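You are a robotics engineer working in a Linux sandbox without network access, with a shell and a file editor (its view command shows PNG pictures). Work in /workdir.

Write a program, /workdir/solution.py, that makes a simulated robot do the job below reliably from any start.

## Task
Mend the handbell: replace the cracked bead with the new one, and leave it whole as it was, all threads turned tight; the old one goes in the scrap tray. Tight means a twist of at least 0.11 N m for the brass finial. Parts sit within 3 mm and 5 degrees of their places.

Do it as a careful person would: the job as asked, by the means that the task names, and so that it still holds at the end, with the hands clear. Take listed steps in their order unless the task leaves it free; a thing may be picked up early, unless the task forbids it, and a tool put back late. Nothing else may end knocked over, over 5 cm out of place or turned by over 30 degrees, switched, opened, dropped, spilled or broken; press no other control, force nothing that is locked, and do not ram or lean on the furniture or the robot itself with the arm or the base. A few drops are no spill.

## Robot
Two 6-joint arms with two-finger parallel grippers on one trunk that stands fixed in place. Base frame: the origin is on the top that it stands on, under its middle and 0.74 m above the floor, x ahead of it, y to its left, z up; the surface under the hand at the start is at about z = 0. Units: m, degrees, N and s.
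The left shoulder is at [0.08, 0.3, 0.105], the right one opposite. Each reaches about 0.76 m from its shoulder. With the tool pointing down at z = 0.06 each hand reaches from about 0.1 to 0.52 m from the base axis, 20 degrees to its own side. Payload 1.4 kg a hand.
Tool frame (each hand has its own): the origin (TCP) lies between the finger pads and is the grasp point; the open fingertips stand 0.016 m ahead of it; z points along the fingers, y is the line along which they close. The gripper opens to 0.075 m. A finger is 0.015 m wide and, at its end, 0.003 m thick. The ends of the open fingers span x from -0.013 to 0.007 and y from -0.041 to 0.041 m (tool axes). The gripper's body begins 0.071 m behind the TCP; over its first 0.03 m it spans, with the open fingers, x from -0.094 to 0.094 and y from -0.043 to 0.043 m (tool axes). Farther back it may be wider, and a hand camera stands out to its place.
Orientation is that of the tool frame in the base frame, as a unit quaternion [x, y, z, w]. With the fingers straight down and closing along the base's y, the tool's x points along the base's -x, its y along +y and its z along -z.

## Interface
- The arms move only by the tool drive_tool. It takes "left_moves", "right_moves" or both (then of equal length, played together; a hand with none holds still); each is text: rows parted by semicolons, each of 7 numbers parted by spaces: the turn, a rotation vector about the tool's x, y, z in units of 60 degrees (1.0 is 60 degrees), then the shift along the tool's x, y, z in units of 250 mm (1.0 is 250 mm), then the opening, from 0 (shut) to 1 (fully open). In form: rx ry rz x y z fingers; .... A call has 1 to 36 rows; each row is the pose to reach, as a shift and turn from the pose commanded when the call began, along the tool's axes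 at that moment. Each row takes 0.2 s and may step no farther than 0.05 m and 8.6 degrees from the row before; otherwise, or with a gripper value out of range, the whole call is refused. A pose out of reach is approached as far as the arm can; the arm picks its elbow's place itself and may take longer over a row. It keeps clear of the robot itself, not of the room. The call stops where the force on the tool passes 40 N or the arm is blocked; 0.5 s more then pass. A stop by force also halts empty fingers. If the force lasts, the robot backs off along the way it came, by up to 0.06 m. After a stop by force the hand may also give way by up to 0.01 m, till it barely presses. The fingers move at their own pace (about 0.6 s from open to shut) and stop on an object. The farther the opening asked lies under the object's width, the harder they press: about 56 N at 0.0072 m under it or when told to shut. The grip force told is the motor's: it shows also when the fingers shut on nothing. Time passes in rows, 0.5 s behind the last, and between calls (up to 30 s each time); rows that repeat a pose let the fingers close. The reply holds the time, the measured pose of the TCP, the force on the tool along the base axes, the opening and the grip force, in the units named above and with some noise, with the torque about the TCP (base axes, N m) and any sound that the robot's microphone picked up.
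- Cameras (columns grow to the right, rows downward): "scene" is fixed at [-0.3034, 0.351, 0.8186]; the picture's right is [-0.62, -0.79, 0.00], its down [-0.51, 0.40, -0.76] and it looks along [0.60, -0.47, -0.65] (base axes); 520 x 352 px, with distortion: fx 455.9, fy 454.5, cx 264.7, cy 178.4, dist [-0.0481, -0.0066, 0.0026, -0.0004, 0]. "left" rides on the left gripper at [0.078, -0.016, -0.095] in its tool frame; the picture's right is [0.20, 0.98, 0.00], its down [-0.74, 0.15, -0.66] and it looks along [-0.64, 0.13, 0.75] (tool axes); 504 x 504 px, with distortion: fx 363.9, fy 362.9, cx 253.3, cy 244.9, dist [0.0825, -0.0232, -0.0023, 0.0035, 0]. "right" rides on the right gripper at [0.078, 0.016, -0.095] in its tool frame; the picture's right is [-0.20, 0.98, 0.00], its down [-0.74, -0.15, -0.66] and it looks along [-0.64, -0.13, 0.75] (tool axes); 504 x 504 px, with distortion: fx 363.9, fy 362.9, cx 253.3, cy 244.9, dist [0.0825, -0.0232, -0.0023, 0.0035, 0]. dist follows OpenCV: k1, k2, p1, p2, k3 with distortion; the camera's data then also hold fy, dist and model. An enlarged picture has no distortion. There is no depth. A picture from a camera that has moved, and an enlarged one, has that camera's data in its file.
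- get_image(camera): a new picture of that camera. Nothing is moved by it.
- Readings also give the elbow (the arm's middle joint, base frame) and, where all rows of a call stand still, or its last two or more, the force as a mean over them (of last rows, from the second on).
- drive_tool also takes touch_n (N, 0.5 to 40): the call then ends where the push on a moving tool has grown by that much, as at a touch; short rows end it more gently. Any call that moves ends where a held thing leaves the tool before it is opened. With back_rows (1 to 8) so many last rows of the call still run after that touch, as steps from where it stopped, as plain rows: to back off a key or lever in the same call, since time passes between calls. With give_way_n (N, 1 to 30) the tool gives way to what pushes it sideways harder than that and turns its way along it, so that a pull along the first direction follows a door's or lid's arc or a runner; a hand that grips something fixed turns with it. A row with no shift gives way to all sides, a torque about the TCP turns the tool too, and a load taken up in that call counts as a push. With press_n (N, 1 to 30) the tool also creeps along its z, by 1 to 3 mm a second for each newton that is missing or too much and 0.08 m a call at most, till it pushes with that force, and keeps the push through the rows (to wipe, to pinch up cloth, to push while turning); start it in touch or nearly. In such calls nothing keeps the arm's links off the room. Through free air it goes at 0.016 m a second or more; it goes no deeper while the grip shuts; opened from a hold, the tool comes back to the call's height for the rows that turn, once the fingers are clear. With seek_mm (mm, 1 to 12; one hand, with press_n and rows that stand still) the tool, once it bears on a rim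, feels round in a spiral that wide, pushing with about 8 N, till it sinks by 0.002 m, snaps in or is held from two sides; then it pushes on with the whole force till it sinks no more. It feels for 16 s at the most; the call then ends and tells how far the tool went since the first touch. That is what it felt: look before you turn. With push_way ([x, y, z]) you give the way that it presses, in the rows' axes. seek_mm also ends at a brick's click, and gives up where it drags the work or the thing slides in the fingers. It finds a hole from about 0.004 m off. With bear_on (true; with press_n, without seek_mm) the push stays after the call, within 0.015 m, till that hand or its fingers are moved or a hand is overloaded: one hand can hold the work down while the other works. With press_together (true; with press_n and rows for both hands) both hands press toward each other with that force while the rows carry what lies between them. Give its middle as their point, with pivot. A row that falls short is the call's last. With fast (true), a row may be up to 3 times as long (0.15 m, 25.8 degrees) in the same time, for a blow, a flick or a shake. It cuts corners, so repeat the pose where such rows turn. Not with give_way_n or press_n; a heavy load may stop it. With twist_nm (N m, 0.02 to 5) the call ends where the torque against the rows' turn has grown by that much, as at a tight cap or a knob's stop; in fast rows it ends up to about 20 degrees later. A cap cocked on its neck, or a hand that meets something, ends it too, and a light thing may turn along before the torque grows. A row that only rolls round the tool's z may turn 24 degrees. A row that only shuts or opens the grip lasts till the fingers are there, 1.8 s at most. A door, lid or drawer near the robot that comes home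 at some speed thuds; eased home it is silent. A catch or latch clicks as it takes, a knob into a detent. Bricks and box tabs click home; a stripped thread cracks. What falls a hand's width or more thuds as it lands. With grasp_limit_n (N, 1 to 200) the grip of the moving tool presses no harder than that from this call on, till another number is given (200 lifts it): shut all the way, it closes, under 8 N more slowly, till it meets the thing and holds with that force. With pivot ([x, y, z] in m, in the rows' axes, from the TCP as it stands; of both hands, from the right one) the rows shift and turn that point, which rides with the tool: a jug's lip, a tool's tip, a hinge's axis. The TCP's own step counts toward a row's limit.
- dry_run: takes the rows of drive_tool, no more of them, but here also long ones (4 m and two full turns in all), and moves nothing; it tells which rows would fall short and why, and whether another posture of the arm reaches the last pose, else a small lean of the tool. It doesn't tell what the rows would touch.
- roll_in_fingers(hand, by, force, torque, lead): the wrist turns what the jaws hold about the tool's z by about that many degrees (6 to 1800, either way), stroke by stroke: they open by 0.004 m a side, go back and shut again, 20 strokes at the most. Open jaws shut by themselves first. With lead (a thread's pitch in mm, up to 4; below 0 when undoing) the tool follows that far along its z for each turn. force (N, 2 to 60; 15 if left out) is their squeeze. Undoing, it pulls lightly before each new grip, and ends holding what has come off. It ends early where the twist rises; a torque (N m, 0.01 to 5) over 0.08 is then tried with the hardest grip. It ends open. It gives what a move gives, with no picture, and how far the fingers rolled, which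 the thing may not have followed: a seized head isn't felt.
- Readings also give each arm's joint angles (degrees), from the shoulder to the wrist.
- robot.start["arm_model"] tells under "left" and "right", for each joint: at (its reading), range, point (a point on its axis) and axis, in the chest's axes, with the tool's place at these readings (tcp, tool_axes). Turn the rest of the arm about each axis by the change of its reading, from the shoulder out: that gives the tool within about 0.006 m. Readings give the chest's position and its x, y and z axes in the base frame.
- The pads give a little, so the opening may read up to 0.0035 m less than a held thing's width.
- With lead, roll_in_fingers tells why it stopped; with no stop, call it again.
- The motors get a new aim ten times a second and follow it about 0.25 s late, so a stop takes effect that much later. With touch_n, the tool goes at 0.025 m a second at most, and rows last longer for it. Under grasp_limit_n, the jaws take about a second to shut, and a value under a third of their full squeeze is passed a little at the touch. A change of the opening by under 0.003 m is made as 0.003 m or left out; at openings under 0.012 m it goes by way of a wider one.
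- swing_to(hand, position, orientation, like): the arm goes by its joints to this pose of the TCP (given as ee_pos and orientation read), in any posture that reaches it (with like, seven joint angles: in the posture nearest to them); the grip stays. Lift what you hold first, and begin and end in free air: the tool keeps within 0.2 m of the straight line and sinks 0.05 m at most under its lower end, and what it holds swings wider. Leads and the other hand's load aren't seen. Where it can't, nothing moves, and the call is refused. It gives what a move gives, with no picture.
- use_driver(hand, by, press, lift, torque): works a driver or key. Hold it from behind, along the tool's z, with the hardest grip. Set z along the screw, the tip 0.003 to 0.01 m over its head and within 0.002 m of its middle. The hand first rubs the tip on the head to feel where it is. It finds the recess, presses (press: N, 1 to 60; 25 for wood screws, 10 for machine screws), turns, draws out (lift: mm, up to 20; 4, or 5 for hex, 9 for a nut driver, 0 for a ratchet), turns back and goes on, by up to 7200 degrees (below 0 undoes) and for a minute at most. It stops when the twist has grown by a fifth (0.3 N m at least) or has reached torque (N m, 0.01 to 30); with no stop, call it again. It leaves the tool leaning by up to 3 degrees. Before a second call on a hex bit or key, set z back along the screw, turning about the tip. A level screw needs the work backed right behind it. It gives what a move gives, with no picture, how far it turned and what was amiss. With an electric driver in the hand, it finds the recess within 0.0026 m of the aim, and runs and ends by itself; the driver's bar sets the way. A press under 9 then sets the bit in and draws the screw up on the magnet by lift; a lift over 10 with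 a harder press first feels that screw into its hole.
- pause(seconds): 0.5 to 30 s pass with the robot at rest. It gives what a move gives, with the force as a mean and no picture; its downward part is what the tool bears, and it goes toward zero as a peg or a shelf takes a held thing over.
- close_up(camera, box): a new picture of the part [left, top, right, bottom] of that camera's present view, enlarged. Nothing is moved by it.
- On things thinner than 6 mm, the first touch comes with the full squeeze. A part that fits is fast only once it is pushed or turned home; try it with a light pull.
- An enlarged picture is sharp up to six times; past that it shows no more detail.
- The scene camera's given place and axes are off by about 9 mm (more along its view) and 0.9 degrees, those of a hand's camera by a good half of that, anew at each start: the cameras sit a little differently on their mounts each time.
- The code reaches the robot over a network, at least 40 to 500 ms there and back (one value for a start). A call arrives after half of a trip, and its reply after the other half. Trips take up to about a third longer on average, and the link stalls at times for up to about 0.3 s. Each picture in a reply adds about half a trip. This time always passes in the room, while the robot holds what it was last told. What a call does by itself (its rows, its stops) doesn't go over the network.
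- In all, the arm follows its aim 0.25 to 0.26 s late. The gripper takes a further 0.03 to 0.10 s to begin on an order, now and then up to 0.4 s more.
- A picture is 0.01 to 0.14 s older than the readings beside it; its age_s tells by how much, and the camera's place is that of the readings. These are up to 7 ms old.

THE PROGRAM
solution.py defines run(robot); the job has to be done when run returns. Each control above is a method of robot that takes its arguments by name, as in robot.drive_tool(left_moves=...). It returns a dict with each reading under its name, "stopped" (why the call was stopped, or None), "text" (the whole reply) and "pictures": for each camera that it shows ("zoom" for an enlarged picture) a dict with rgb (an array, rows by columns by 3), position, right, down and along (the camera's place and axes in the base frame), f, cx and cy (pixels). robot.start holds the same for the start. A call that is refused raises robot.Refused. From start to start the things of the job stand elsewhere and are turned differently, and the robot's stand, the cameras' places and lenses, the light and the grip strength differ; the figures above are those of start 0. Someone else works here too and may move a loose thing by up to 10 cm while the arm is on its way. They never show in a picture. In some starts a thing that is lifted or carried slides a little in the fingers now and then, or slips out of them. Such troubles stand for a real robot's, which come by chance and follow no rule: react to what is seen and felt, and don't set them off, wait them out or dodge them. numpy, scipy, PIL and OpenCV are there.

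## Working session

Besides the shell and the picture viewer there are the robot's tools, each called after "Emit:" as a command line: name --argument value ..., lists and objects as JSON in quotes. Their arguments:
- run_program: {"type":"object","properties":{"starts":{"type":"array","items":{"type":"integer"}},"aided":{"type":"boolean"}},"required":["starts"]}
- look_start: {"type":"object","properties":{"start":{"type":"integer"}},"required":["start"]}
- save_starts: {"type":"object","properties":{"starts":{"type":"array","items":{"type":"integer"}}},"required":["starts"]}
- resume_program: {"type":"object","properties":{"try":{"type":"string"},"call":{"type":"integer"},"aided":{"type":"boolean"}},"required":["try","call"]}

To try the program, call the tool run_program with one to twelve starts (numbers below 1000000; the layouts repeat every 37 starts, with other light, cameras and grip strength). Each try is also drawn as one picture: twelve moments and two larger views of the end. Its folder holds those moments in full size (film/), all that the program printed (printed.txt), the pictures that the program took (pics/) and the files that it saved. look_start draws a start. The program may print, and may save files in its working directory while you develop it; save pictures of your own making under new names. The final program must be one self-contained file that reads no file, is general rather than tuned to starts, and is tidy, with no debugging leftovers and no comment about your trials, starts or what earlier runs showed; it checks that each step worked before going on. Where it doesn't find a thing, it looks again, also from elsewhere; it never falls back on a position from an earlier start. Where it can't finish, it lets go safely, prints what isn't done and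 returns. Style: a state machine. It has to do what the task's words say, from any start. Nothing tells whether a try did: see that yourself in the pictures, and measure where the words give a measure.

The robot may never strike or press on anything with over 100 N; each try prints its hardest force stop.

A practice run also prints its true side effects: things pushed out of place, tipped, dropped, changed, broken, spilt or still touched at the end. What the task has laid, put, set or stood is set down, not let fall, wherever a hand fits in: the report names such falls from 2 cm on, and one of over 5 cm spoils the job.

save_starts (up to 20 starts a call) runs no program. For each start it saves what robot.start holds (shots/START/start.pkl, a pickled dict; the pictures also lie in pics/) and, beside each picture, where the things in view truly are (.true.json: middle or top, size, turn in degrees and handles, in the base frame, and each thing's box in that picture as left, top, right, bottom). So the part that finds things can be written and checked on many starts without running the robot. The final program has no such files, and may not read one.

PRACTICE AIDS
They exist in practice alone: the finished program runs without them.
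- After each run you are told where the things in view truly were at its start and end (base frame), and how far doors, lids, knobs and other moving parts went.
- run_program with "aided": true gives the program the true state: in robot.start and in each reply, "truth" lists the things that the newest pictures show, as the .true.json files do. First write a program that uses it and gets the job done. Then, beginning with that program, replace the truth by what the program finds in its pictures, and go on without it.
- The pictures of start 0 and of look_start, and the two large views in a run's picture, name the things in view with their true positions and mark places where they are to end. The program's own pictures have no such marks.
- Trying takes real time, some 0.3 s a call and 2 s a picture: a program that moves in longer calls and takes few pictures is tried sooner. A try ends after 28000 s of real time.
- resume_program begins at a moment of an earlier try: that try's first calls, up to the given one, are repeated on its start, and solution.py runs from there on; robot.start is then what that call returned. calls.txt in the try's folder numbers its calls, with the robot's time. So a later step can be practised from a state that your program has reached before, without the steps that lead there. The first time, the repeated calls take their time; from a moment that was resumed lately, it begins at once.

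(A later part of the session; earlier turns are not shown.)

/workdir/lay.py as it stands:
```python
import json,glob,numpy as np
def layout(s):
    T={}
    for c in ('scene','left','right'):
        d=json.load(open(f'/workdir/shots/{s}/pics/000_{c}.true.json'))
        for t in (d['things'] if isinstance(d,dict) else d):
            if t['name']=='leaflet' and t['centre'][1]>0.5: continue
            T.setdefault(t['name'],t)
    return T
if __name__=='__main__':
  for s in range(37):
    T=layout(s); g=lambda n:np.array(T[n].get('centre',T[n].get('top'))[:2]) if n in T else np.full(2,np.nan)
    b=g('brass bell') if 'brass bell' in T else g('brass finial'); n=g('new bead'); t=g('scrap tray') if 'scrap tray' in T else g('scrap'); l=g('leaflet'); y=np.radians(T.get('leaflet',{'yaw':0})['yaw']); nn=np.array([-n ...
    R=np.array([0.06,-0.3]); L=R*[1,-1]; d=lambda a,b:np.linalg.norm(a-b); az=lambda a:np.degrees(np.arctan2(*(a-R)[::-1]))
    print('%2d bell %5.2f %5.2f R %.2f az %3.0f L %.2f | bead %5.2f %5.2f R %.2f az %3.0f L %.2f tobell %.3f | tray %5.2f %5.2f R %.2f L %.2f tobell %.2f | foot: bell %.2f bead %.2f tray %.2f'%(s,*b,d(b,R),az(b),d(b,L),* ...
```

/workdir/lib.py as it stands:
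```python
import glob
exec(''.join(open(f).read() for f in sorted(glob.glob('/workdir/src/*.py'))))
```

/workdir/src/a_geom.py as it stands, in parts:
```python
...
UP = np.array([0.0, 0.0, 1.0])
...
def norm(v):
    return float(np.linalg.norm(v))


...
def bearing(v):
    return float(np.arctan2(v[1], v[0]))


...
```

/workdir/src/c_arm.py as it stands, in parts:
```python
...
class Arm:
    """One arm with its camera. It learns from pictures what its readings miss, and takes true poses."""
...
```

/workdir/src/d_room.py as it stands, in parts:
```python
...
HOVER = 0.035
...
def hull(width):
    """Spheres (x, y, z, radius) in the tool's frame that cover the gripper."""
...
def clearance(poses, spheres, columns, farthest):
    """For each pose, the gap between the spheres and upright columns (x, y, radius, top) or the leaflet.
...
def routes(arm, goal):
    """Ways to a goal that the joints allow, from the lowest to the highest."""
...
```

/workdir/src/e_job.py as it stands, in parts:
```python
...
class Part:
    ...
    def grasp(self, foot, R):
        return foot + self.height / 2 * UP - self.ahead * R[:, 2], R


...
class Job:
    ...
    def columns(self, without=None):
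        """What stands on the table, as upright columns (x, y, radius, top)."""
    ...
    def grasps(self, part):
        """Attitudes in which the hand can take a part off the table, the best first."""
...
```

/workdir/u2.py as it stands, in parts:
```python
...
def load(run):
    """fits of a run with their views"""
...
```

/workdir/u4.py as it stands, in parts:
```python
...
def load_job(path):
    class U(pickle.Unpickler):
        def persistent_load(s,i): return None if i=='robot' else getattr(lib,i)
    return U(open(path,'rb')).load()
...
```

View /workdir/start0/pics/000_scene.png

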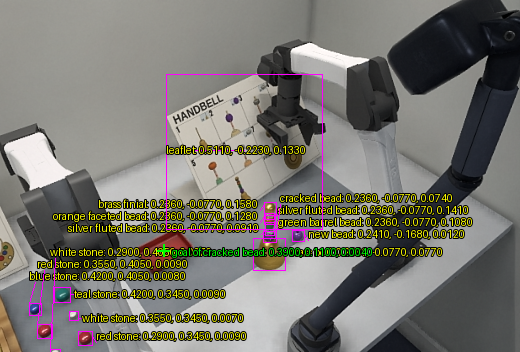

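```bash
cd /workdir && python lay.py; ls runs; ls runs/024_start3 | head -50; tail -40 runs/024_start3/log.txt
```

```text
 0 bell  0.24 -0.08 R 0.28 az  52 L 0.42 | bead  0.24 -0.17 R 0.22 az  36 L 0.50 tobell 0.091 | tray  0.39  0.11 R 0.53 L 0.38 tobell 0.24 | foot: bell 0.15 bead 0.16 tray -0.03
 1 bell  0.26 -0.14 R 0.26 az  39 L 0.48 | bead  0.21 -0.17 R 0.20 az  41 L 0.49 tobell 0.056 | tray  0.36  0.05 R 0.46 L 0.39 tobell 0.21 | foot: bell 0.19 bead 0.24 tray 0.09
 2 bell  0.17 -0.03 R 0.29 az  68 L 0.34 | bead  0.26 -0.13 R 0.26 az  41 L 0.47 tobell 0.137 | tray  0.13  0.14 R 0.45 L 0.17 tobell 0.17 | foot: bell 0.22 bead 0.21 tray 0.15
 3 bell  0.34 -0.10 R 0.34 az  36 L 0.48 | bead  0.31 -0.19 R 0.27 az  24 L 0.55 tobell 0.097 | tray  0.28  0.04 R 0.41 L 0.35 tobell 0.14 | foot: bell 0.16 bead 0.19 tray 0.22
 4 bell  0.32 -0.36 R 0.27 az -13 L 0.71 | bead  0.24 -0.37 R 0.19 az -21 L 0.69 tobell 0.083 | tray  0.31 -0.17 R 0.29 L 0.53 tobell 0.19 | foot: bell 0.12 bead 0.20 tray 0.10
 5 bell  0.19 -0.10 R 0.24 az  57 L 0.42 | bead  0.12 -0.14 R 0.17 az  69 L 0.45 tobell 0.088 | tray  0.29  0.06 R 0.43 L 0.33 tobell 0.18 | foot: bell 0.23 bead 0.30 tray 0.15
 6 bell  0.24 -0.10 R 0.27 az  48 L 0.44 | bead  0.22 -0.22 R 0.18 az  27 L 0.54 tobell 0.122 | tray  0.24  0.16 R 0.49 L 0.23 tobell 0.26 | foot: bell 0.11 bead 0.15 tray 0.07
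 7 bell  0.13 -0.05 R 0.26 az  74 L 0.35 | bead  0.10 -0.18 R 0.13 az  73 L 0.48 tobell 0.134 | tray  0.30 -0.12 R 0.30 L 0.49 tobell 0.19 | foot: bell 0.26 bead 0.30 tray 0.09
 8 bell  0.17 -0.07 R 0.25 az  65 L 0.39 | bead  0.24 -0.09 R 0.28 az  50 L 0.43 tobell 0.073 | tray  0.34  0.11 R 0.50 L 0.34 tobell 0.25 | foot: bell 0.29 bead 0.22 tray 0.13
 9 bell  0.18 -0.06 R 0.26 az  64 L 0.38 | bead  0.26 -0.21 R 0.21 az  24 L 0.55 tobell 0.170 | tray   nan   nan R nan L nan tobell nan | foot: bell 0.36 bead 0.24 tray nan
10 bell  0.29 -0.10 R 0.30 az  41 L 0.46 | bead  0.29 -0.15 R 0.27 az  33 L 0.51 tobell 0.051 | tray  0.37  0.05 R 0.47 L 0.40 tobell 0.17 | foot: bell nan bead nan tray nan
11 bell  0.31 -0.10 R 0.32 az  38 L 0.47 | bead  0.31 -0.21 R 0.27 az  19 L 0.57 tobell 0.111 | tray  0.23  0.04 R 0.38 L 0.31 tobell 0.16 | foot: bell 0.11 bead 0.12 tray 0.18
12 bell  0.27 -0.19 R 0.23 az  28 L 0.53 | bead  0.24 -0.37 R 0.19 az -22 L 0.70 tobell 0.184 | tray  0.29  0.01 R 0.39 L 0.37 tobell 0.20 | foot: bell 0.07 bead 0.09 tray 0.04
13 bell  0.36 -0.21 R 0.31 az  18 L 0.59 | bead  0.41 -0.28 R 0.35 az   4 L 0.68 tobell 0.089 | tray  0.21 -0.08 R 0.27 L 0.41 tobell 0.19 | foot: bell 0.10 bead 0.05 tray 0.24
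14 bell  0.28 -0.03 R 0.35 az  51 L 0.40 | bead  0.29 -0.22 R 0.25 az  20 L 0.57 tobell 0.189 | tray  0.14 -0.04 R 0.27 L 0.35 tobell 0.14 | foot: bell 0.10 bead 0.10 tray 0.24
15 bell  0.31 -0.10 R 0.33 az  39 L 0.47 | bead  0.30 -0.19 R 0.26 az  25 L 0.55 tobell 0.096 | tray  0.33  0.09 R 0.48 L 0.34 tobell 0.19 | foot: bell nan bead nan tray nan
16 bell  0.31 -0.08 R 0.33 az  41 L 0.46 | bead  0.25 -0.17 R 0.23 az  34 L 0.51 tobell 0.103 | tray  0.37  0.10 R 0.51 L 0.37 tobell 0.19 | foot: bell 0.18 bead 0.24 tray 0.11
17 bell  0.31 -0.08 R 0.33 az  41 L 0.46 | bead  0.35 -0.14 R 0.33 az  29 L 0.53 tobell 0.070 | tray  0.28  0.04 R 0.41 L 0.33 tobell 0.13 | foot: bell 0.16 bead 0.13 tray 0.16
18 bell  0.20 -0.04 R 0.30 az  63 L 0.36 | bead  0.31 -0.19 R 0.27 az  24 L 0.55 tobell 0.192 | tray  0.34  0.06 R 0.46 L 0.37 tobell 0.17 | foot: bell 0.26 bead 0.18 tray 0.11
19 bell  0.25 -0.08 R 0.29 az  49 L 0.43 | bead  0.20 -0.04 R 0.29 az  62 L 0.37 tobell 0.070 | tray  0.34  0.04 R 0.44 L 0.38 tobell 0.15 | foot: bell 0.17 bead 0.23 tray 0.09
20 bell  0.24  0.01 R 0.36 az  60 L 0.34 | bead  0.21 -0.21 R 0.17 az  31 L 0.53 tobell 0.226 | tray  0.12 -0.09 R 0.22 L 0.39 tobell 0.16 | foot: bell 0.12 bead 0.12 tray 0.22
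21 bell  0.14 -0.09 R 0.23 az  70 L 0.39 | bead  0.23 -0.13 R 0.24 az  46 L 0.46 tobell 0.098 | tray  0.36  0.01 R 0.43 L 0.42 tobell 0.24 | foot: bell 0.32 bead 0.23 tray 0.09
22 bell  0.12 -0.08 R 0.23 az  73 L 0.39 | bead  0.22 -0.12 R 0.24 az  49 L 0.45 tobell 0.102 | tray  0.38 -0.07 R 0.39 L 0.49 tobell 0.26 | foot: bell 0.37 bead 0.27 tray 0.11
23 bell  0.33 -0.20 R 0.29 az  20 L 0.57 | bead  0.33 -0.27 R 0.27 az   6 L 0.63 tobell 0.071 | tray  0.35 -0.03 R 0.40 L 0.44 tobell 0.17 | foot: bell 0.15 bead 0.15 tray 0.13
24 bell  0.14 -0.11 R 0.21 az  66 L 0.42 | bead   nan   nan R nan az nan L nan tobell nan | tray  0.34  0.06 R 0.46 L 0.37 tobell 0.26 | foot: bell 0.27 bead nan tray 0.06
25 bell  0.19  0.01 R 0.34 az  68 L 0.31 | bead  0.29 -0.11 R 0.30 az  39 L 0.47 tobell 0.163 | tray  0.43  0.08 R 0.53 L 0.43 tobell 0.25 | foot: bell nan bead nan tray nan
26 bell  0.15 -0.12 R 0.21 az  64 L 0.43 | bead  0.25 -0.25 R 0.19 az  14 L 0.58 tobell 0.168 | tray  0.24  0.06 R 0.40 L 0.30 tobell 0.20 | foot: bell 0.20 bead 0.08 tray 0.14
27 bell  0.10 -0.13 R 0.17 az  76 L 0.44 | bead  0.13 -0.21 R 0.11 az  51 L 0.52 tobell 0.084 | tray  0.29  0.06 R 0.43 L 0.33 tobell 0.27 | foot: bell 0.25 bead 0.23 tray 0.06
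28 bell  0.19 -0.02 R 0.31 az  65 L 0.35 | bead  0.30 -0.22 R 0.26 az  18 L 0.58 tobell 0.227 | tray  0.39  0.11 R 0.53 L 0.38 tobell 0.24 | foot: bell 0.28 bead 0.22 tray 0.05
29 bell  0.23 -0.12 R 0.25 az  47 L 0.45 | bead  0.28 -0.20 R 0.24 az  24 L 0.55 tobell 0.099 | tray  0.33  0.02 R 0.42 L 0.39 tobell 0.17 | foot: bell 0.22 bead 0.18 tray 0.10
30 bell  0.12 -0.06 R 0.25 az  77 L 0.36 | bead  0.18 -0.24 R 0.14 az  25 L 0.56 tobell 0.195 | tray  0.34  0.01 R 0.42 L 0.40 tobell 0.23 | foot: bell 0.33 bead 0.23 tray 0.12
31 bell  0.27  0.19 R 0.53 az  67 L 0.24 | bead  0.24 -0.03 R 0.33 az  56 L 0.37 tobell 0.216 | tray  0.14  0.04 R 0.34 L 0.27 tobell 0.20 | foot: bell 0.13 bead 0.14 tray 0.25
32 bell  0.28  0.06 R 0.42 az  59 L 0.32 | bead  0.27 -0.09 R 0.30 az  46 L 0.44 tobell 0.151 | tray  0.24  0.21 R 0.54 L 0.20 tobell 0.15 | foot: bell 0.09 bead 0.10 tray 0.12
33 bell  0.14 -0.10 R 0.21 az  68 L 0.41 | bead  0.22 -0.20 R 0.19 az  34 L 0.52 tobell 0.120 | tray  0.33 -0.02 R 0.39 L 0.42 tobell 0.21 | foot: bell 0.38 bead 0.31 tray 0.17
34 bell  0.31 -0.15 R 0.29 az  31 L 0.51 | bead  0.40 -0.17 R 0.36 az  20 L 0.58 tobell 0.094 | tray  0.42  0.01 R 0.47 L 0.46 tobell 0.19 | foot: bell 0.22 bead 0.13 tray 0.09
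35 bell  0.32 -0.32 R 0.26 az  -3 L 0.67 | bead  0.40 -0.32 R 0.34 az  -3 L 0.71 tobell 0.084 | tray  0.40 -0.12 R 0.38 L 0.54 tobell 0.21 | foot: bell 0.19 bead 0.11 tray 0.12
36 bell  0.28 -0.10 R 0.30 az  41 L 0.46 | bead  0.14 -0.23 R 0.10 az  41 L 0.54 tobell 0.194 | tray  0.34  0.06 R 0.46 L 0.37 tobell 0.17 | foot: bell 0.17 bead 0.33 tray 0.10
002_start1
004_start11
005_start3
006_start11
007_start1
007_start11
007_start34
008_start22
009_start1
010_start22
011_start1
011_start11
011_start29
011_start3
011_start34
011_start36
012_start1
013_start1
014_start1
015_start1
015_start3
016_start1
017_start1
018_start1
019_start1
020_start1
021_start3
021_start34
022_start3
023_start1
023_start3
024_start1
024_start3
025_start3
026_start3
027_start1
calls.txt
ck_0000_retract.pkl
ck_0006_find_bell.pkl
ck_0013_calibrate.pkl
ck_0053_survey.pkl
ck_0067_unscrew.pkl
ck_0179_park.pkl
ck_0187_take_off.pkl
ck_0199_park.pkl
ck_0205_take_off.pkl
ck_0213_park.pkl
ck_0221_take_off.pkl
ck_0232_park.pkl
ck_0240_take_off.pkl
ck_0247_park.pkl
ck_0253_take_off.pkl
ck_0268_scrap.pkl
ck_0277_fetch.pkl
ck_0288_thread.pkl
ck_0300_fetch.pkl
film
film.png
fit_0013.jpg
fit_0017.jpg
fit_0022.jpg
fit_0027.jpg
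fit_0032.jpg
fit_0037.jpg
fit_0042.jpg
fit_0047.jpg
fit_0052.jpg
fit_0067.jpg
fit_0072.jpg
fit_0075.jpg
fit_0080.jpg
fit_0085.jpg
fit_0087.jpg
fit_0092.jpg
fit_0097.jpg
fit_0099.jpg
fit_0104.jpg
fit_0108.jpg
fit_0110.jpg
fit_0115.jpg
fit_0117.jpg
fit_0121.jpg
fit_0126.jpg
fit_0131.jpg
fit_0133.jpg
fit_0135.jpg
  #294 drive r 2  p[340.1 -95.  181.4] w26.3 F[-1.7 -1.2 -1.2] Tz-0.08  
  #295 drive r 2  p[339.3 -93.5 182.5] w26.3 F[ 2.2  0.9 -1. ] Tz0.09  
  #296 drive r 2  p[340.  -94.7 182.8] w26.3 F[-0.8 -0.4 -1.1] Tz0.01  
  #297 drive r 2  p[338.6 -94.3 181.5] w26.3 F[4.8 3.5 3.6] Tz0.05  
  #298 drive r 5  p[340.  -94.7 170.2] w26.3 F[4.8 3.9 3.2] Tz-0.10  
  #299 drive r 12  p[339.6 -93.2  89.9] w26.3 F[-1.   0.4 11.3] Tz-0.10  
  #300 drive r 14  p[338.4 -92.3 196.1] w41.3 F[-5.1 -3.7 -4.5] Tz0.00  
== #300 fetch t=458 held=None stack=1
  #303 drive r 12  p[ 274.2 -271.3   56.9] w37.2 F[2.9 0.7 1.1] Tz-0.09  
   part lower silver bead [ 267.4 -269.9    1.5] 
  #304 drive r 2  p[ 273.5 -271.3   39.7] w37.2 F[-0.8  0.   2.6] Tz-0.02  
  #305 drive r 3  p[ 272.  -271.1   21.1] w37.2 F[-0.1  0.9  4.3] Tz-0.04  
   part lower silver bead [ 267.4 -269.9    1.5] 
  #306 drive r 2  p[ 272.2 -271.3   20.9] w37.2 F[-5.5 -0.5  5.7] Tz-0.06  
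   part lower silver bead [ 267.4 -269.9    1.5] 
  #307 drive r 2  p[ 272.  -270.7   21. ] w37.2 F[-0.2 -1.2  9.2] Tz0.06  
   part lower silver bead [ 267.4 -269.9    1.5] 
  #308 drive r 2  p[ 272.  -271.9   20.8] w37.2 F[-4.3  1.1 12.8] Tz0.06  
   part lower silver bead [ 267.4 -269.9    1.5] 
  #309 drive r 2  p[ 272.  -271.4   20.9] w37.2 F[-7.4 -0.8  9.7] Tz0.00  
  #310 drive r 3 {'grasp_limit_n': 25} p[ 274.2 -269.7   20.9] w0.0 F[-0.7 -0.7 10.6] Tz0.06  
  #311 drive r 3  p[ 276.5 -284.1   22.7] w37.4 F[-2.4 -6.2 10.1] Tz0.05  
!! trouble the fingers missed the lower silver bead
Traceback (most recent call last):
  File "solution.py", line 1340, in run
    else: JOB.run(getattr(JOB, os.path.basename(RESUME)[8:-4]) if RESUME else JOB.retract)
          ~~~~~~~^^^^^^^^^^^^^^^^^^^^^^^^^^^^^^^^^^^^^^^^^^^^^^^^^^^^^^^^^^^^^^^^^^^^^^^^^
  File "solution.py", line 1233, in run
    state = state() or self.choose()
            ~~~~~^^
  File "solution.py", line 1327, in w
    try: return g(self)
                ~^^^^^^
  File "solution.py", line 1169, in fetch
    self.close_on(part, locate, R, TURNING_GRIP if part is self.finial else GRIP_FORCE)
    ~~~~~~~~~~~~~^^^^^^^^^^^^^^^^^^^^^^^^^^^^^^^^^^^^^^^^^^^^^^^^^^^^^^^^^^^^^^^^^^^^^^
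  File "solution.py", line 926, in close_on
    raise Trouble(f"the fingers missed the {part.name}")
<run_path>.Trouble: the fingers missed the lower silver bead
```

View /workdir/runs/024_start3/film.png

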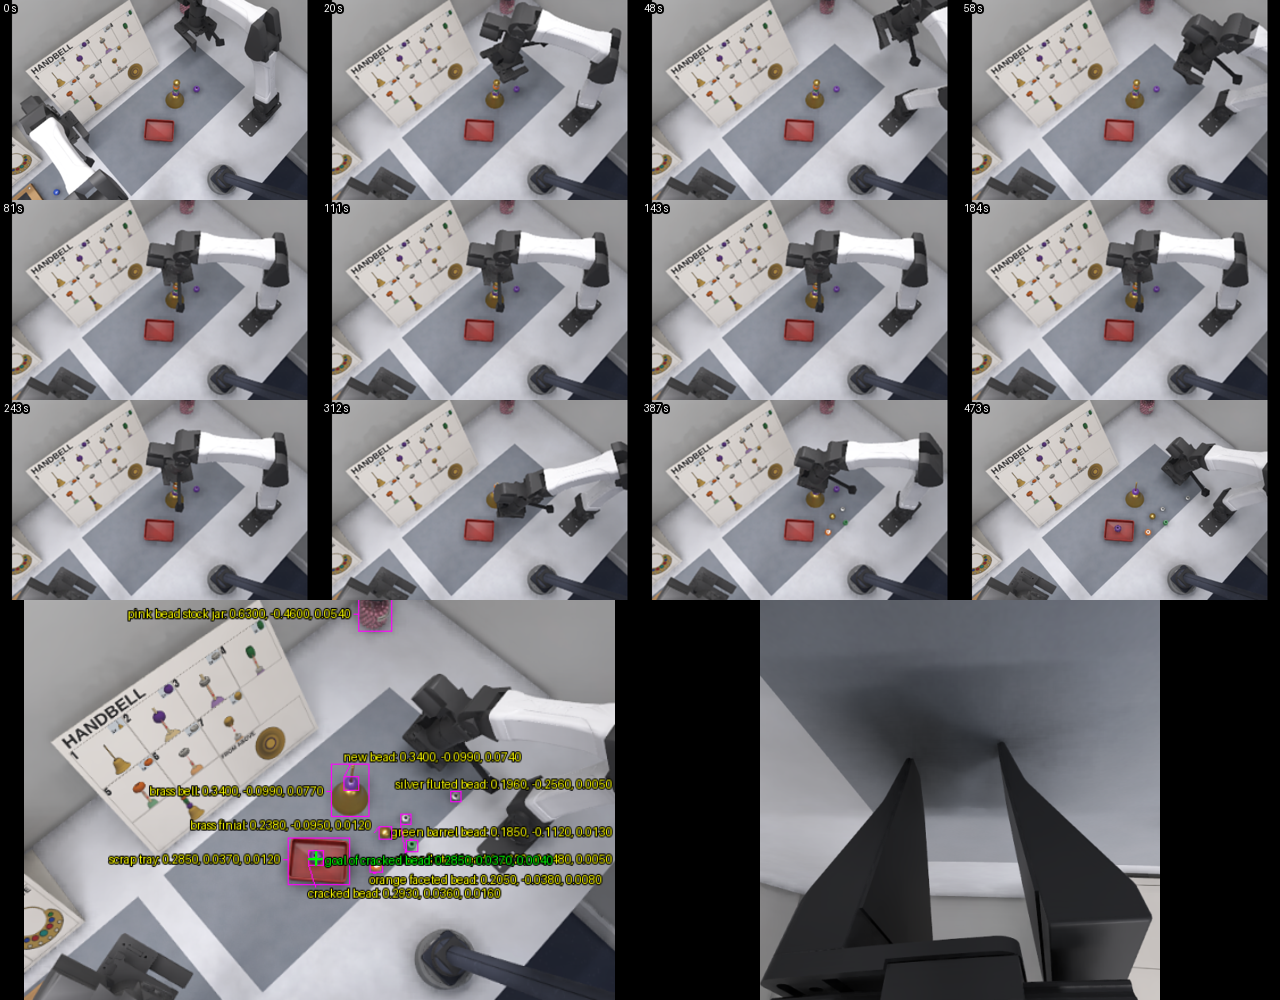

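```bash
cd /workdir && sed -n '/== #179/,/== #300/p' runs/024_start3/log.txt | cut -c1-150
```

```text
== #179 park t=308 held=finial stack=5
  #182 drive r 15  p[237.2 -84.4  57.3] w23.0 F[-0.4 -0.4  2.1] Tz0.05  
  #183 fit goldx1  d[-0.1 -2.4  0.3] axis[1.1 1.1] n81 share 0.72
   held finial [ 4.7 -0.  17.7] [-19.5  -0.4 -53.9] err[-8.1  3.6  0.2] tilt 1 yaw -149.0
  #184 drive r 4  p[236.7 -84.   25. ] w23.0 F[-1.1 -0.1  1.7] Tz-0.04  
  #185 drive r 4  p[236.5 -83.9  22.5] w23.0 F[-1.3 -1.7 13.8] Tz-0.02  
  #186 drive r 9  p[237.4 -83.4  57.8] w37.9 F[-0.3 -0.3 -3.4] Tz0.04  
  #187 fit goldx1  d[ 1.   0.3 -2.6] axis[2.  0.5] n131 share 0.89
   part finial [230.1 -89.6  -0.3] err[-7.9  5.4 -0.3] tilt 0 yaw -149.0
== #187 take_off t=317 held=None stack=5
  #189 drive r 11  p[335.2 -97.9 189.5] w37.9 F[-4.7 -3.8 -4.8] Tz0.06  
  #190 fit silverx7  d[-0.5  0.8 -0.1] axis[-0.5 -0.4] n128 share 0.70
   bell [327.9 -99.1  -0.1] err[-8.1  0.9 -0.1] tilt 0 yaw -149.0 finial z 0.012 yaw -149.0
  #191 drive r 3  p[333.9 -96.8 156. ] w37.9 F[5.1 2.7 2.8] Tz-0.01  
  #192 fit silverx7  d[-0.4  1.7  0.1] axis[-0.4 -0.3] n141 share 0.62
   bell [327.  -97.8  -0.1] err[-9.   2.2 -0.1] tilt 0 yaw -149.0 finial z 0.012 yaw -149.0
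  #193 drive r 2  p[334.8 -96.1 155.6] w37.9 F[4.2 2.9 3.7] Tz0.06  
  #194 fit silverx7  d[0.3 0.7 0.1] axis[-0.4 -0.4] n142 share 0.62
   bell [326.8 -97.7  -0.1] err[-9.2  2.3 -0.1] tilt 0 yaw -149.0 finial z 0.012 yaw -149.0
  #195 drive r 2  p[333.3 -94.9 156.5] w37.9 F[ 1.8 -0.2 -0.3] Tz0.03  
  #196 fit silverx7  d[ 0.1  0.2 -0.2] axis[-0.3 -0.3] n139 share 0.61
   bell [326.4 -98.   -0.2] err[-9.6  2.  -0.2] tilt 0 yaw -149.0 finial z 0.012 yaw -149.0
  #197 drive r 2  p[332.8 -96.4 156.1] w37.9 F[-4.6 -2.5 -3.6] Tz-0.03  
  #198 drive r 3 {'grasp_limit_n': 25} p[333.7 -96.  156.3] w18.9 F[-4.7 -2.6  0.1] Tz0.00  
   held upper silver bead [ 2.5  0.  17.4] [-19.5   0.2 -53.9] err[-9.3  1.7 -0.2] tilt 0 yaw -148.0
  #199 drive r 5  p[333.8 -96.6 189. ] w18.9 F[-5.1 -3.1 -4.4] Tz-0.01  
== #199 park t=330 held=upper silver bead stack=4
  #202 drive r 11  p[ 228.7 -140.4   54.5] w18.9 F[-0.5  0.2  3.3] Tz0.00  
   held upper silver bead [ 2.5  0.  17.4] [-19.5   0.2 -53.9] err[-9.8  3.   0.4] tilt 0 yaw -141.0
  #203 drive r 4  p[ 228.1 -140.6   23.7] w18.9 F[0.9 0.3 2. ] Tz-0.08  
  #204 drive r 4  p[ 227.9 -140.3   21.7] w18.9 F[-1.  -2.5 20.2] Tz-0.05  
  #205 drive r 9  p[ 228.6 -140.2   56.9] w33.9 F[-0.3 -1.5 -2.1] Tz0.03  
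   part upper silver bead [ 221.4 -143.9    1.9] err[-10.6   4.1   1.9] tilt 0 yaw -141.0
== #205 take_off t=339 held=None stack=4
  #207 drive r 9  p[333.4 -96.3 188.9] w41.9 F[-4.  -3.2 -4.3] Tz0.05  
  #208 fit orangex6  d[ 1.9 -1.3  0.8] axis[-0.1 -0.2] n165 share 0.68
   bell [328.5 -99.4   0.1] err[-7.5  0.6  0.1] tilt 0 yaw -149.0 finial z 0.012 yaw -149.0
  #209 drive r 4  p[335.3 -96.8 141.7] w41.9 F[4.8 4.1 2. ] Tz-0.03  
  #210 fit orangex6  d[ 0.3  1.2 -1. ] axis[ 0.1 -0. ] n157 share 0.54
   bell [328.4 -98.5  -0.3] err[-7.6  1.5 -0.3] tilt 0 yaw -149.0 finial z 0.012 yaw -149.0
  #211 drive r 3 {'grasp_limit_n': 25} p[335.4 -96.8 141.4] w23.9 F[3.6 4.6 2.8] Tz-0.03  
  #212 fit orangex1  d[ 5.6  1.5 -4.3] axis[-0.6  0. ] n51 share 0.44
   held orange bead [ 2.1 -0.  18.2] [-19.6  -0.2 -53.8] err[-8.3  2.2 -1.1] tilt 0 yaw -150.0
  #213 drive r 6  p[335.3 -97.7 189.7] w23.9 F[-4.8 -3.3 -4.4] Tz0.01  
== #213 park t=348 held=orange bead stack=3
  #216 drive r 13  p[200.5 -26.7  56.6] w23.9 F[-0.9  0.4  2.3] Tz0.08  
  #217 fit orangex1  d[ 3.7  2.3 -3.3] axis[0.1 0.4] n81 share 0.73
   held orange bead [ 2.2 -0.  18.8] [-19.9  -0.5 -53.7] err[-8.3  4.5  0.7] tilt 0 yaw -124.0
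  #218 drive r 4  p[200.5 -28.2  25.7] w23.9 F[-1.2 -0.2  2.2] Tz-0.06  
  #219 drive r 4  p[200.8 -27.6  23.5] w23.9 F[-2.8 -3.9 15.8] Tz0.00  
  #220 drive r 9  p[203.9 -27.4  57.9] w37.9 F[-0.3 -0.5 -4.1] Tz0.03  
  #221 fit orangex1  d[ 1.4 -0.6 -1.1] axis[ 0.9 -0.9] n96 share 0.69
   part orange bead [198.1 -32.3   0.3] err[-6.9  5.7 -0.2] tilt 0 yaw -125.0
== #221 take_off t=357 held=None stack=3
  #223 drive r 13  p[336.2 -96.3 190.2] w37.9 F[-1.4 -1.6 -0.3] Tz0.05  
  #224 fit greenx5  d[ 2.   0.1 -1.3] axis[-0.1 -0. ] n139 share 0.60
   bell [329.3 -98.9  -0.2] err[-7.7  1.1 -0.2] tilt 0 yaw -149.0 finial z 0.012 yaw -149.0
  #225 drive r 5  p[336.6 -95.  116.5] w37.9 F[3.1 1.9 2.1] Tz-0.04  
  #226 fit greenx5  d[-0.4  0.7 -0.5] axis[-0.5 -0.3] n173 share 0.66
   bell [328.1 -98.7  -0.4] err[-8.9  1.3 -0.4] tilt 0 yaw -149.0 finial z 0.012 yaw -149.0
  #227 drive r 2  p[337.4 -94.7 116.7] w37.9 F[2.5 1.5 0.4] Tz-0.03  
  #228 fit greenx5  d[ 0.9  0.3 -0.2] axis[-0.3 -0.2] n174 share 0.66
   bell [328.5 -98.8  -0.4] err[-8.5  1.2 -0.4] tilt 0 yaw -149.0 finial z 0.012 yaw -149.0
  #229 drive r 2  p[336.5 -95.3 117.9] w37.9 F[4.1 2.5 1.9] Tz-0.03  
  #230 drive r 3 {'grasp_limit_n': 25} p[336.4 -95.7 117.7] w19.7 F[4.8 3.3 1.6] Tz0.03  
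  #231 fit greenx1  d[10.6  4.  -8.5] axis[ 1.4 -1.9] n60 share 0.58
   held green bead [ 3.6 -0.  19.1] [-19.4  -1.  -53.9] err[-9.1  2.6 -1.3] tilt 0 yaw -149.0
  #232 drive r 9  p[335.8 -96.5 191.3] w19.7 F[-5.1 -3.  -4.6] Tz-0.01  
== #232 park t=370 held=green bead stack=2
  #235 drive r 13  p[ 179.8 -101.8   57.6] w19.7 F[-1.  -0.1  2. ] Tz0.06  
  #236 fit greenx1  d[ 11.5  10.5 -12.8] axis[ 1.3 -0.7] n65 share 0.61
   held green bead [ 3.6 -0.  20. ] [-18.9  -2.5 -54. ] err[-8.1  3.6 -0.8] tilt 1 yaw -127.0
  #237 drive r 4  p[ 179.  -100.3   27. ] w19.7 F[ 0.7 -0.5  2.5] Tz0.04  
  #238 drive r 4  p[ 179.8 -100.7   23.5] w19.7 F[-1.8 -2.2 11.6] Tz0.08  
  #239 drive r 9  p[ 180.8 -100.4   58.9] w33.7 F[ 0.9 -0.9 -2.7] Tz0.05  
  #240 fit greenx1  d[ 1.5 -2.1  1.2] axis[-1.2  2.7] n117 share 0.81
   part green bead [ 177.5 -107.4    0.9] err[-7.5  4.6  0.4] tilt 0 yaw -128.0
== #240 take_off t=379 held=None stack=2
  #242 drive r 12  p[335.  -97.5 188.8] w37.8 F[-0.4  0.5  0. ] Tz0.05  
  #243 fit silverx4  d[ 3.9  0.9 -2.7] axis[ 0.1 -0.2] n172 share 0.83
   bell [330.7 -99.1  -0.4] err[-7.3  0.9 -0.4] tilt 0 yaw -149.0 finial z 0.012 yaw -149.0
  #244 drive r 6  p[336.8 -97.2 105.3] w37.8 F[0.1 0.2 2.1] Tz-0.06  
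  #245 fit silverx4  d[-0.2  0.4 -1.5] axis[1.6 0.6] n212 share 0.81
   bell [330.3 -99.   -0.9] err[-7.7  1.  -0.9] tilt 0 yaw -149.0 finial z 0.012 yaw -149.0
  #246 drive r 3 {'grasp_limit_n': 25} p[337.3 -96.9 104.9] w18.9 F[-1.9 -1.3  1.3] Tz-0.05  
   held lower silver bead [ 1.9 -0.  16.8] [-19.7   0.2 -53.8] err[-8.7  2.  -0.9] tilt 0 yaw -149.0
  #247 drive r 10  p[337.7 -96.9 187.1] w18.8 F[-5.6 -3.9 -5.2] Tz0.03  
== #247 park t=390 held=lower silver bead stack=1
  #250 drive r 13  p[ 274.9 -270.8   53.7] w18.8 F[0.6 0.8 1.2] Tz-0.04  
   held lower silver bead [ 1.9 -0.  16.8] [-19.7   0.2 -53.8] err[-9.1  1.1 -1.7] tilt 0 yaw -177.0
  #251 drive r 4  p[ 274.6 -270.7   23.2] w18.8 F[0.4 0.2 1.5] Tz-0.01  
  #252 drive r 4  p[ 274.3 -270.9   20.6] w18.9 F[-2.7  0.9 15.5] Tz-0.04  
  #253 drive r 9  p[ 274.1 -268.3   55.9] w33.9 F[-0.2  0.6 -3.5] Tz-0.02  
   part lower silver bead [ 267.4 -269.9    1.5] err[-8.6  1.1  1.5] tilt 0 yaw -178.0
== #253 take_off t=399 held=None stack=1
  #255 drive r 11  p[338.2 -96.3 191.2] w44.9 F[-3.9 -2.2 -4.1] Tz-0.08  
  #256 fit purplex3  d[ 3.9  2.6 -2.1] axis[-0.2 -0.5] n229 share 0.91
   bell [332.5 -97.7  -0.5] err[-7.5  2.3 -0.5] tilt 0 yaw -149.0 finial z 0.012 yaw -149.0
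  #257 drive r 7  p[340.3 -95.3  89. ] w44.8 F[-1.8  0.1 13.2] Tz-0.05  
  #258 fit purplex3  d[-0.5 -0.8 -0.7] axis[2.  1.2] n224 share 0.71
   bell [332.2 -98.2  -0.4] err[-9.8  0.8 -1.4] tilt 2 yaw -149.0 finial z 0.012 yaw -149.0
  #259 drive r 2  p[342.  -93.9  89.2] w44.8 F[-4.6 -2.9 11.9] Tz-0.05  
  #260 fit purplex3  d[-0.5 -0.2 -0.9] axis[2.5 1.5] n229 share 0.72
   bell [332.2 -97.9  -0.4] err[-9.8  0.1 -1.4] tilt 2 yaw -149.0 finial z 0.012 yaw -149.0
  #261 drive r 2  p[342.1 -93.5  89.1] w44.8 F[-2.9  0.1 15. ] Tz-0.07  
  #262 fit purplex3  d[-0.8 -0.7 -1.1] axis[2.5 1.5] n227 share 0.72
   bell [331.7 -98.2  -0.5] err[-10.3  -0.2  -1.5] tilt 2 yaw -149.0 finial z 0.012 yaw -149.0
  #263 drive r 2  p[341.  -93.8  88.7] w44.8 F[-4.7 -1.8 17.2] Tz-0.04  
  #264 fit purplex3  d[-0.6 -0.3 -1.3] axis[2.3 1.4] n225 share 0.71
   bell [331.1 -98.2  -0.7] err[-10.9   0.8  -1.7] tilt 2 yaw -149.0 finial z 0.012 yaw -149.0
  #265 drive r 2  p[340.5 -94.2  88.4] w44.8 F[-3.9 -2.2 19. ] Tz0.07  
  #266 drive r 3 {'grasp_limit_n': 25} p[340.3 -87.5  89.3] w26.7 F[-0.7 -0.9 19.8] Tz0.12  
  #267 fit purplex1  d[15.1  7.1 -9. ] axis[-0.3 -0.4] n86 share 0.60
   held cracked bead [ 8.7 -0.  21.9] [-21.7   1.8 -53. ] err[-10.4   2.7  -3.8] tilt 5 yaw -168.0
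  #268 drive r 12  p[339.3 -89.9 189.4] w26.7 F[-4.  -3.9 -5.2] Tz0.06  
== #268 scrap t=415 held=cracked bead stack=0
  #270 drive r 7  p[235.3 -42.4 223.3] w26.7 F[-0.8 -1.  -3.6] Tz0.04  
  #274 drive r 10  p[290.6  48.1  73.8] w26.7 F[ 0.4 -1.2  2.2] Tz-0.03  
  #275 fit purplex1  d[ 5.5  3.7 -3.2] axis[-0.4  2.7] n67 share 0.50
   held cracked bead [ 7.6 -0.  22.2] [-21.9   1.4 -52.9] err[-10.4   3.8   0.8] tilt 8 yaw -148.0
  #276 drive r 7  p[289.4  50.7  31.6] w26.7 F[ 3.   2.5 10.6] Tz-0.03  
  #277 drive r 10  p[287.8  51.5  78.4] w40.7 F[ 0.3 -0.4 -2.8] Tz-0.01  
== #277 fetch t=426 held=None stack=0
  #280 drive r 25  p[ 308.  -190.2   58.1] w43.8 F[ 0.  -0.1  2.4] Tz0.05  
  #281 fit purplex1  d[-1.2  2.2 -0.4] axis[ 0.  -0.4] n135 share 0.80
   part new bead [ 300.1 -188.3   -0.2] err[-7.9  1.7 -0.2] tilt 0 yaw -121.0
  #282 drive r 2  p[ 306.2 -186.6   39.6] w43.8 F[-0.3 -2.1  1.6] Tz0.05  
  #283 drive r 3  p[ 306.3 -185.8   22.2] w43.8 F[-1.1 -0.4  3. ] Tz0.06  
  #284 fit purplex1  d[ 1.3  1.9 -1.5] axis[-0.1 -0.4] n127 share 0.74
   part new bead [ 300.2 -186.5   -0.7] err[-7.8  3.5 -0.7] tilt 0 yaw -121.0
  #285 drive r 2  p[ 307.3 -183.6   22.2] w43.8 F[-2.  -1.5  1.1] Tz0.04  
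  #286 drive r 3 {'grasp_limit_n': 25} p[ 307.1 -182.3   21.5] w26.3 F[ 1.3 -1.4  1.7] Tz0.03  
  #287 drive r 4  p[ 307.5 -182.5   54.9] w26.3 F[ 1.3  0.3 -2.3] Tz0.06  
  #288 fit purplex1  d[ 4.3 -0.7 -3.5] axis[-0.4  0.1] n82 share 0.65
   held new bead [ 4.  -0.  20.5] [-19.6   0.2 -53.8] err[-7.4  3.3 -1.4] tilt 0 yaw -121.0
== #288 thread t=439 held=new bead stack=0
  #290 drive r 16  p[338.2 -96.2 193.1] w26.3 F[4.7 4.2 2.3] Tz-0.05  
  #291 fit purplex1  d[ 4.5  0.9 -3.1] axis[-0.2 -0.1] n67 share 0.50
   held new bead [ 3.7 -0.  21.2] [-19.7  -0.  -53.8] err[-7.6  4.  -1.1] tilt 0 yaw -94.0
  #292 fit goldx2  d[ 3.4  3.  -3.3] axis[ 0.4 -0.2] n246 share 0.95
   bell [332.8 -96.5  -0.4] err[-7.2  2.5 -0.4] tilt 0 yaw -150.0 finial z 0.012 yaw -149.0
  #293 drive r 3  p[338.8 -94.9 181.7] w26.3 F[4.8 3.8 2.9] Tz-0.03  
  #294 drive r 2  p[340.1 -95.  181.4] w26.3 F[-1.7 -1.2 -1.2] Tz-0.08  
  #295 drive r 2  p[339.3 -93.5 182.5] w26.3 F[ 2.2  0.9 -1. ] Tz0.09  
  #296 drive r 2  p[340.  -94.7 182.8] w26.3 F[-0.8 -0.4 -1.1] Tz0.01  
  #297 drive r 2  p[338.6 -94.3 181.5] w26.3 F[4.8 3.5 3.6] Tz0.05  
  #298 drive r 5  p[340.  -94.7 170.2] w26.3 F[4.8 3.9 3.2] Tz-0.10  
  #299 drive r 12  p[339.6 -93.2  89.9] w26.3 F[-1.   0.4 11.3] Tz-0.10  
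  #300 drive r 14  p[338.4 -92.3 196.1] w41.3 F[-5.1 -3.7 -4.5] Tz0.00  
== #300 fetch t=458 held=None stack=1
```

```bash
cd /workdir && python - <<'E'
import json,numpy as np
own={'brass bell','brass finial','cracked bead','new bead','silver fluted bead','green barrel bead','orange faceted bead','scrap tray','scrap','leaflet'}
for s in range(37):
    T={}
    for c in ('scene','left','right'):
        d=json.load(open(f'shots/{s}/pics/000_{c}.true.json'))
        for t in (d['things'] if isinstance(d,dict) else d):
            p=t.get('centre',t.get('top'))
            if p is None: continue
            T[(t['name'],round(p[0],2),round(p[1],2))]=t
    o=[k for k in T if k[0] not in own and 'goal' not in k[0]]
    near=[k for k in o if k[1]<0.5 and abs(k[2])<0.6]
    st=[k for k in near if 'stone' in k[0]]
    lf=[(k[1:],T[k]['yaw']) for k in T if k[0]=='leaflet' and k[2]<0.5]
    print(s,'stones',len(st),(min(k[1] for k in st),min(k[2] for k in st)) if st else '',[k for k in near if 'stone' not in k[0]],lf)
E
sed -n '/== #257/,$p' runs/024_start1/log.txt | head -20; cat x1.py | head -30
```

```text
0 stones 6 (0.29, 0.34) [] [((0.51, -0.22), -81.0)]
1 stones 1 (0.37, 0.45) [] [((0.55, -0.03), -90.0)]
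2 stones 0  [] [((0.45, 0.13), -54.0)]
3 stones 2 (0.37, 0.4) [] [((0.6, 0.05), -91.0)]
4 stones 2 (0.37, 0.29) [] [((0.52, -0.24), -82.0)]
5 stones 6 (0.19, 0.29) [] [((0.52, -0.18), -94.0)]
6 stones 1 (0.27, 0.4) [] [((0.45, -0.11), -80.0)]
7 stones 1 (0.27, 0.29) [] [((0.49, -0.13), -90.0)]
8 stones 5 (0.24, 0.34) [] [((0.55, -0.17), -94.0)]
9 stones 6 (0.29, 0.24) [('gilt collar', 0.38, 0.49)] [((0.6, -0.25), -106.0)]
10 stones 6 (0.29, 0.45) [] []
11 stones 1 (0.32, 0.4) [] [((0.52, -0.03), -87.0)]
12 stones 4 (0.19, 0.24) [('gilt collar', 0.28, 0.49)] [((0.43, -0.31), -90.0), ((0.54, 0.49), -90.0)]
13 stones 3 (0.26, 0.29) [('gilt collar', 0.28, 0.54)] [((0.55, -0.14), -89.0)]
14 stones 0  [] [((0.48, -0.14), -86.0)]
15 stones 6 (0.29, 0.45) [] []
16 stones 3 (0.35, 0.45) [] [((0.57, 0.11), -87.0)]
17 stones 2 (0.3, 0.4) [] [((0.54, 0.06), -78.0)]
18 stones 5 (0.24, 0.29) [] [((0.57, -0.12), -81.0)]
19 stones 6 (0.24, 0.49) [] [((0.53, 0.03), -94.0)]
20 stones 3 (0.14, 0.4) [] [((0.45, -0.06), -98.0)]
21 stones 0  [] [((0.55, -0.06), -90.0)]
22 stones 6 (0.24, 0.34) [] [((0.59, -0.04), -89.0)]
23 stones 4 (0.24, 0.34) [('gilt collar', 0.33, 0.59)] [((0.58, -0.16), -91.0)]
24 stones 5 (0.24, 0.29) [] [((0.52, -0.2), -85.0)]
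25 stones 6 (0.29, 0.45) [] []
26 stones 1 (0.2, 0.35) [] [((0.45, -0.12), -101.0)]
27 stones 6 (0.19, 0.29) [] [((0.45, -0.19), -89.0)]
28 stones 6 (0.29, 0.34) [] [((0.6, -0.12), -76.0)]
29 stones 2 (0.19, 0.4) [] [((0.53, 0.0), -85.0)]
30 stones 5 (0.24, 0.24) [('gilt collar', 0.33, 0.49)] [((0.51, -0.28), -99.0)]
31 stones 4 (0.14, 0.45) [] [((0.48, -0.05), -96.0)]
32 stones 6 (0.14, 0.45) [] [((0.46, 0.01), -89.0)]
33 stones 4 (0.35, 0.34) [] [((0.62, -0.14), -83.0)]
34 stones 3 (0.35, 0.4) [] [((0.62, -0.15), -84.0)]
35 stones 5 (0.29, 0.29) [('gilt collar', 0.38, 0.54)] [((0.61, -0.05), -91.0)]
36 stones 6 (0.24, 0.29) [] [((0.55, -0.05), -84.0)]
== #257 fetch t=494 held=None stack=0
!! trouble the right arm finds no free way
Traceback (most recent call last):
  File "solution.py", line 1340, in run
    else: JOB.run(getattr(JOB, os.path.basename(RESUME)[8:-4]) if RESUME else JOB.retract)
          ~~~~~~~^^^^^^^^^^^^^^^^^^^^^^^^^^^^^^^^^^^^^^^^^^^^^^^^^^^^^^^^^^^^^^^^^^^^^^^^^
  File "solution.py", line 1233, in run
    state = state() or self.choose()
            ~~~~~^^
  File "solution.py", line 1327, in w
    try: return g(self)
                ~^^^^^^
  File "solution.py", line 1157, in fetch
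    self.travel(*part.grasp(part.place + HOVER * UP, R), part.width + 0.016)
    ~~~~~~~~~~~^^^^^^^^^^^^^^^^^^^^^^^^^^^^^^^^^^^^^^^^^^^^^^^^^^^^^^^^^^^^^
  File "solution.py", line 832, in travel
    raise Trouble(f"the {arm.hand} arm finds no free way")
<run_path>.Trouble: the right arm finds no free way

j=JOB; arm=j.arm; STATE='data'
def keep(name,view):
    cv2.imwrite(f'keep_{SPY.n:04d}_{name}.png',np.clip(view.rgb[...,::-1]*0.85,0,255).astype('u1'))
    KEEP.append(dict(n=SPY.n,name=name,f=view.f,centre=view.centre,pos=view.pos,R=view.R,silver=[p.place for p in j.wanted if p.colour=='silver']))
KEEP=[]
j.rest(); v=j.scene(); keep('scene',v)
sil=[p for p in j.wanted if p.colour=='silver']
if 'start3' in RESUME: sil[0].place=np.array([0.188,-0.2545,0])
for p in sil:
    u=v.pixel(p.place).astype(int).tolist(); z=View(SPY.close_up(camera='scene',box=[u[0]-50,u[1]-50,u[0]+50,u[1]+50])['pictures']['zoom'],j.cast); z.pos=v.pos; keep('scenezoom',z)
    j.stand_off(p.place); keep('post',arm.look())
for p in j.wanted:
    if p.place is None: continue
    for yaw,pitch,h in [(0,20,35),(50,20,35),(50,30,20),(-50,10,60),(-50,20,20),(0,35,15),(0,20,4)]:
        pose=p.grasp(p.place+h*MM*UP,facing(arm,p.place,yaw*DEG,pitch*DEG))
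        if arm.solve(*pose) is None or clearance([pose],hull(0.06),j.columns(p),0.3)[0]<0.005 or not arm.can_follow([pose]): continue
        try: j.travel(*pose,0.06)
        except Trouble: continue
        view=arm.look(box(p.place,0.022,0,p.height)); s=fit(view,[p.shape()],flat(p.place),UP,*ON_TABLE,4*MM,finger_mask(view,arm))
        FITS[-1]['stand']=p.name
    arm.go(arm.pose[0]+0.04*UP,arm.pose[1])
for yaw,pitch,back,h in CALIBRATION_VIEWS+[(0,20,0,190),(0,20,0,150),(40,20,10,100),(-40,20,10,100),(0,20,0,100)]:
    R=facing(arm,j.bell,yaw*DEG,pitch*DEG); pose=(j.bell+MM*(h*UP+back*unit(flat(R[:,0]))),R)
    if not j.has_room(pose): continue
    try: j.travel(*pose,0.075)
    except Trouble: continue
    j.sight_bell(); FITS[-1]['stand']='bell'
pickle.dump(KEEP,open('keep.pkl','wb'))
```

```bash
cd /workdir && cat > u6.py <<'E'
import lib
from lib import *
from u4 import load_job
np.set_printoptions(precision=1,suppress=True,linewidth=200)
def fake_follow(self,poses):
    sp=hull(self.width)
    for p,R in poses:
        pts=p+sp[:,:3]@R.T
        low=pts[:,2]-sp[:,3]<0.135
        if low.any() and (np.linalg.norm(pts[low,:2]-self.base[:2],axis=1)-sp[low,3]).min()<0.09: return False
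    return True
Arm.can_follow=fake_follow
j=load_job('runs/024_start1/ck_0257_fetch.pkl'); arm=j.arm
print(j.bell*1000,[(p.name,p.place*1000) for p in j.wanted])
part=j.new
for k,R in zip(range(5),j.grasps(part)):
    yaw=np.degrees(bearing(-R[:,0])-bearing(part.place-arm.base)); print('yaw',yaw,'pitch',np.degrees(np.arccos(-R[2,2])))
    print(clearance([part.grasp(part.place+h*UP,R) for h in (0,.02,.035,.06,.09,.12,.15)],hull(part.width+.016),j.columns(part),0.3)*1000)
    for poses in routes(arm,part.grasp(part.place+HOVER*UP,R)):
        print(fake_follow(arm,poses),clearance([arm.pose]+poses,hull(part.width+.016),j.columns(),0.3)*1000)
E
python u6.py; cat runs/024_start1/calls.txt | tail -5 | cut -c1-200; grep -h -i "short" runs/02[5-7]*/calls.txt | head -3 | cut -c1-400
```

```text
[ 267.2 -140.4   -0.1] [('new bead', array([ 222.9, -174.1,    0. ])), ('lower silver bead', array([150.1, -63. ,   1.2])), ('green bead', array([264.6, -23. ,   1.1])), ('orange bead', array([ 276.4, -234.1,   -0.5])), ('upper silver bead', array([ 175.2, -107.6,    0.9])), ('finial', array([222.8, -63.6,  -0.6]))]
yaw -48.9399368393222 pitch 29.67174635891379
[ 2.2  6.3  6.3 11.7 23.2 27.9 32.9]
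True [-40.6 -28.4 -15.7  -2.4  11.4  24.    6.6  -7.5 -14.9  -5.2  -8.2   6.3   6.3]
True [-40.6 -34.6 -21.9  -8.6   5.2  19.6  28.3   8.9  -7.3  -6.4  12.2   1.9  14.5   8.8   6.3   6.3]
True [-40.6 -32.9 -25.2 -17.5  -4.8   8.5  22.3  36.7  51.6  30.8   8.   -6.4  12.8  16.1  28.   24.8  17.6  10.1   6.3   6.3]
True [-40.6 -34.  -27.5 -21.   -4.1  12.7  29.6  46.4  63.3  80.1  87.   84.2  70.1  58.2  50.1  47.1  49.1  56.5  58.9  61.9  44.1  32.8  29.1  25.4  18.6  10.9   6.3   6.3]
yaw 48.9399368393222 pitch 29.67174635891379
[ 1.9  6.8  6.8 11.8 23.2 27.7 32.7]
True [-40.6 -25.3  -9.8   1.6 -18.4 -14.5 -11.4  -8.1 -13.7 -11.5  -7.6   6.8   6.8]
True [-40.6 -34.6 -18.8  -2.7   1.9 -17.5  -9.   -0.1   3.6   0.7  -5.9  -6.2  14.6   9.1   6.8   6.8]
True [-40.6 -32.9 -25.2 -17.5  -1.7  14.4  30.5  31.9  35.7  44.8  31.7  11.3  -0.9   4.1  27.7  24.7  17.6  10.4   6.8   6.8]
True [-40.6 -34.  -27.5 -21.   -4.1  12.7  29.6  46.4  63.3  80.1  94.9  79.8  64.6  53.7  49.8  52.3  61.7  43.9  32.5  28.8  25.2  18.6  11.1   6.8   6.8]
yaw -51.048327079290985 pitch 39.322376519727904
[ 2.4 10.3 13.2 22.9 31.3 31.4 33. ]
True [-40.6 -26.7 -12.1   2.9  18.6  25.9   7.6  -7.  -14.7  -4.9  -3.   13.2  13.2]
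True [-40.6 -34.6 -20.1  -5.   10.6  26.9  28.8   8.8  -5.9  -7.8  12.5  11.7  26.   19.3  13.2  13.2]
True [-40.6 -32.9 -25.2 -17.5  -3.   12.1  27.7  44.   52.3  28.8   7.4  -6.5  12.6  19.5  31.4  31.4  28.1  21.3  13.2  13.2]
True [-40.6 -34.  -27.5 -21.   -4.1  12.7  29.6  46.4  63.3  80.1  88.9  84.7  70.7  59.   50.9  47.9  49.7  56.8  59.   62.4  45.2  33.   31.5  31.4  29.   22.2  13.2  13.2]
yaw 51.048327079290985 pitch 39.322376519727904
[ 2.2 10.  12.9 22.7 31.1 31.2 32.8]
True [-40.6 -25.8 -11.    3.9 -17.  -15.3 -13.5 -11.6  -7.7 -10.5 -12.9  -6.   12.9  12.9]
True [-40.6 -34.6 -18.   -1.2  -1.7 -15.1  -8.8  -0.7  -3.9   1.5  -5.7   0.5  25.9  19.   12.9  12.9]
True [-40.6 -32.9 -25.2 -17.5  -0.9  15.9  31.2  24.4  30.   40.   28.5   9.4  -1.5   6.9  31.2  31.1  27.9  21.1  12.9  12.9]
True [-40.6 -34.  -27.5 -21.   -4.1  12.7  29.6  46.4  63.3  80.1  96.1  80.   64.9  54.   50.   52.4  62.3  45.   32.8  31.2  31.1  28.8  22.   12.9  12.9]
yaw -47.19100191147414 pitch 20.32155965414165
[ 1.7  4.4  4.4  5.2 14.4 23.6 33.1]
True [-40.6 -30.1 -19.2  -7.7   4.3  16.9   8.7  -9.  -15.1 -10.5  -6.7   4.4   4.4]
True [-40.6 -34.6 -23.7 -12.2  -0.1  12.4  25.5  11.7  -8.9  -7.2  11.9  -4.6   6.4   4.6   4.4   4.4]
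True [-40.6 -32.9 -25.2 -17.5  -6.6   4.9  17.   29.5  42.6  33.    9.3  -7.1  12.6  12.7  23.5  17.3   8.8   4.9   4.4   4.4]
True [-40.6 -34.  -27.5 -21.   -4.1  12.7  29.6  46.4  63.3  80.1  85.   83.8  69.5  57.5  49.4  46.5  48.8  55.5  57.9  60.7  43.3  32.8  25.4  18.9   9.6   5.    4.4   4.4]
269 499.3 s dry_run
270 499.7 s dry_run
271 500.1 s dry_run
272 500.5 s dry_run
273 501.1 s dry_run
```

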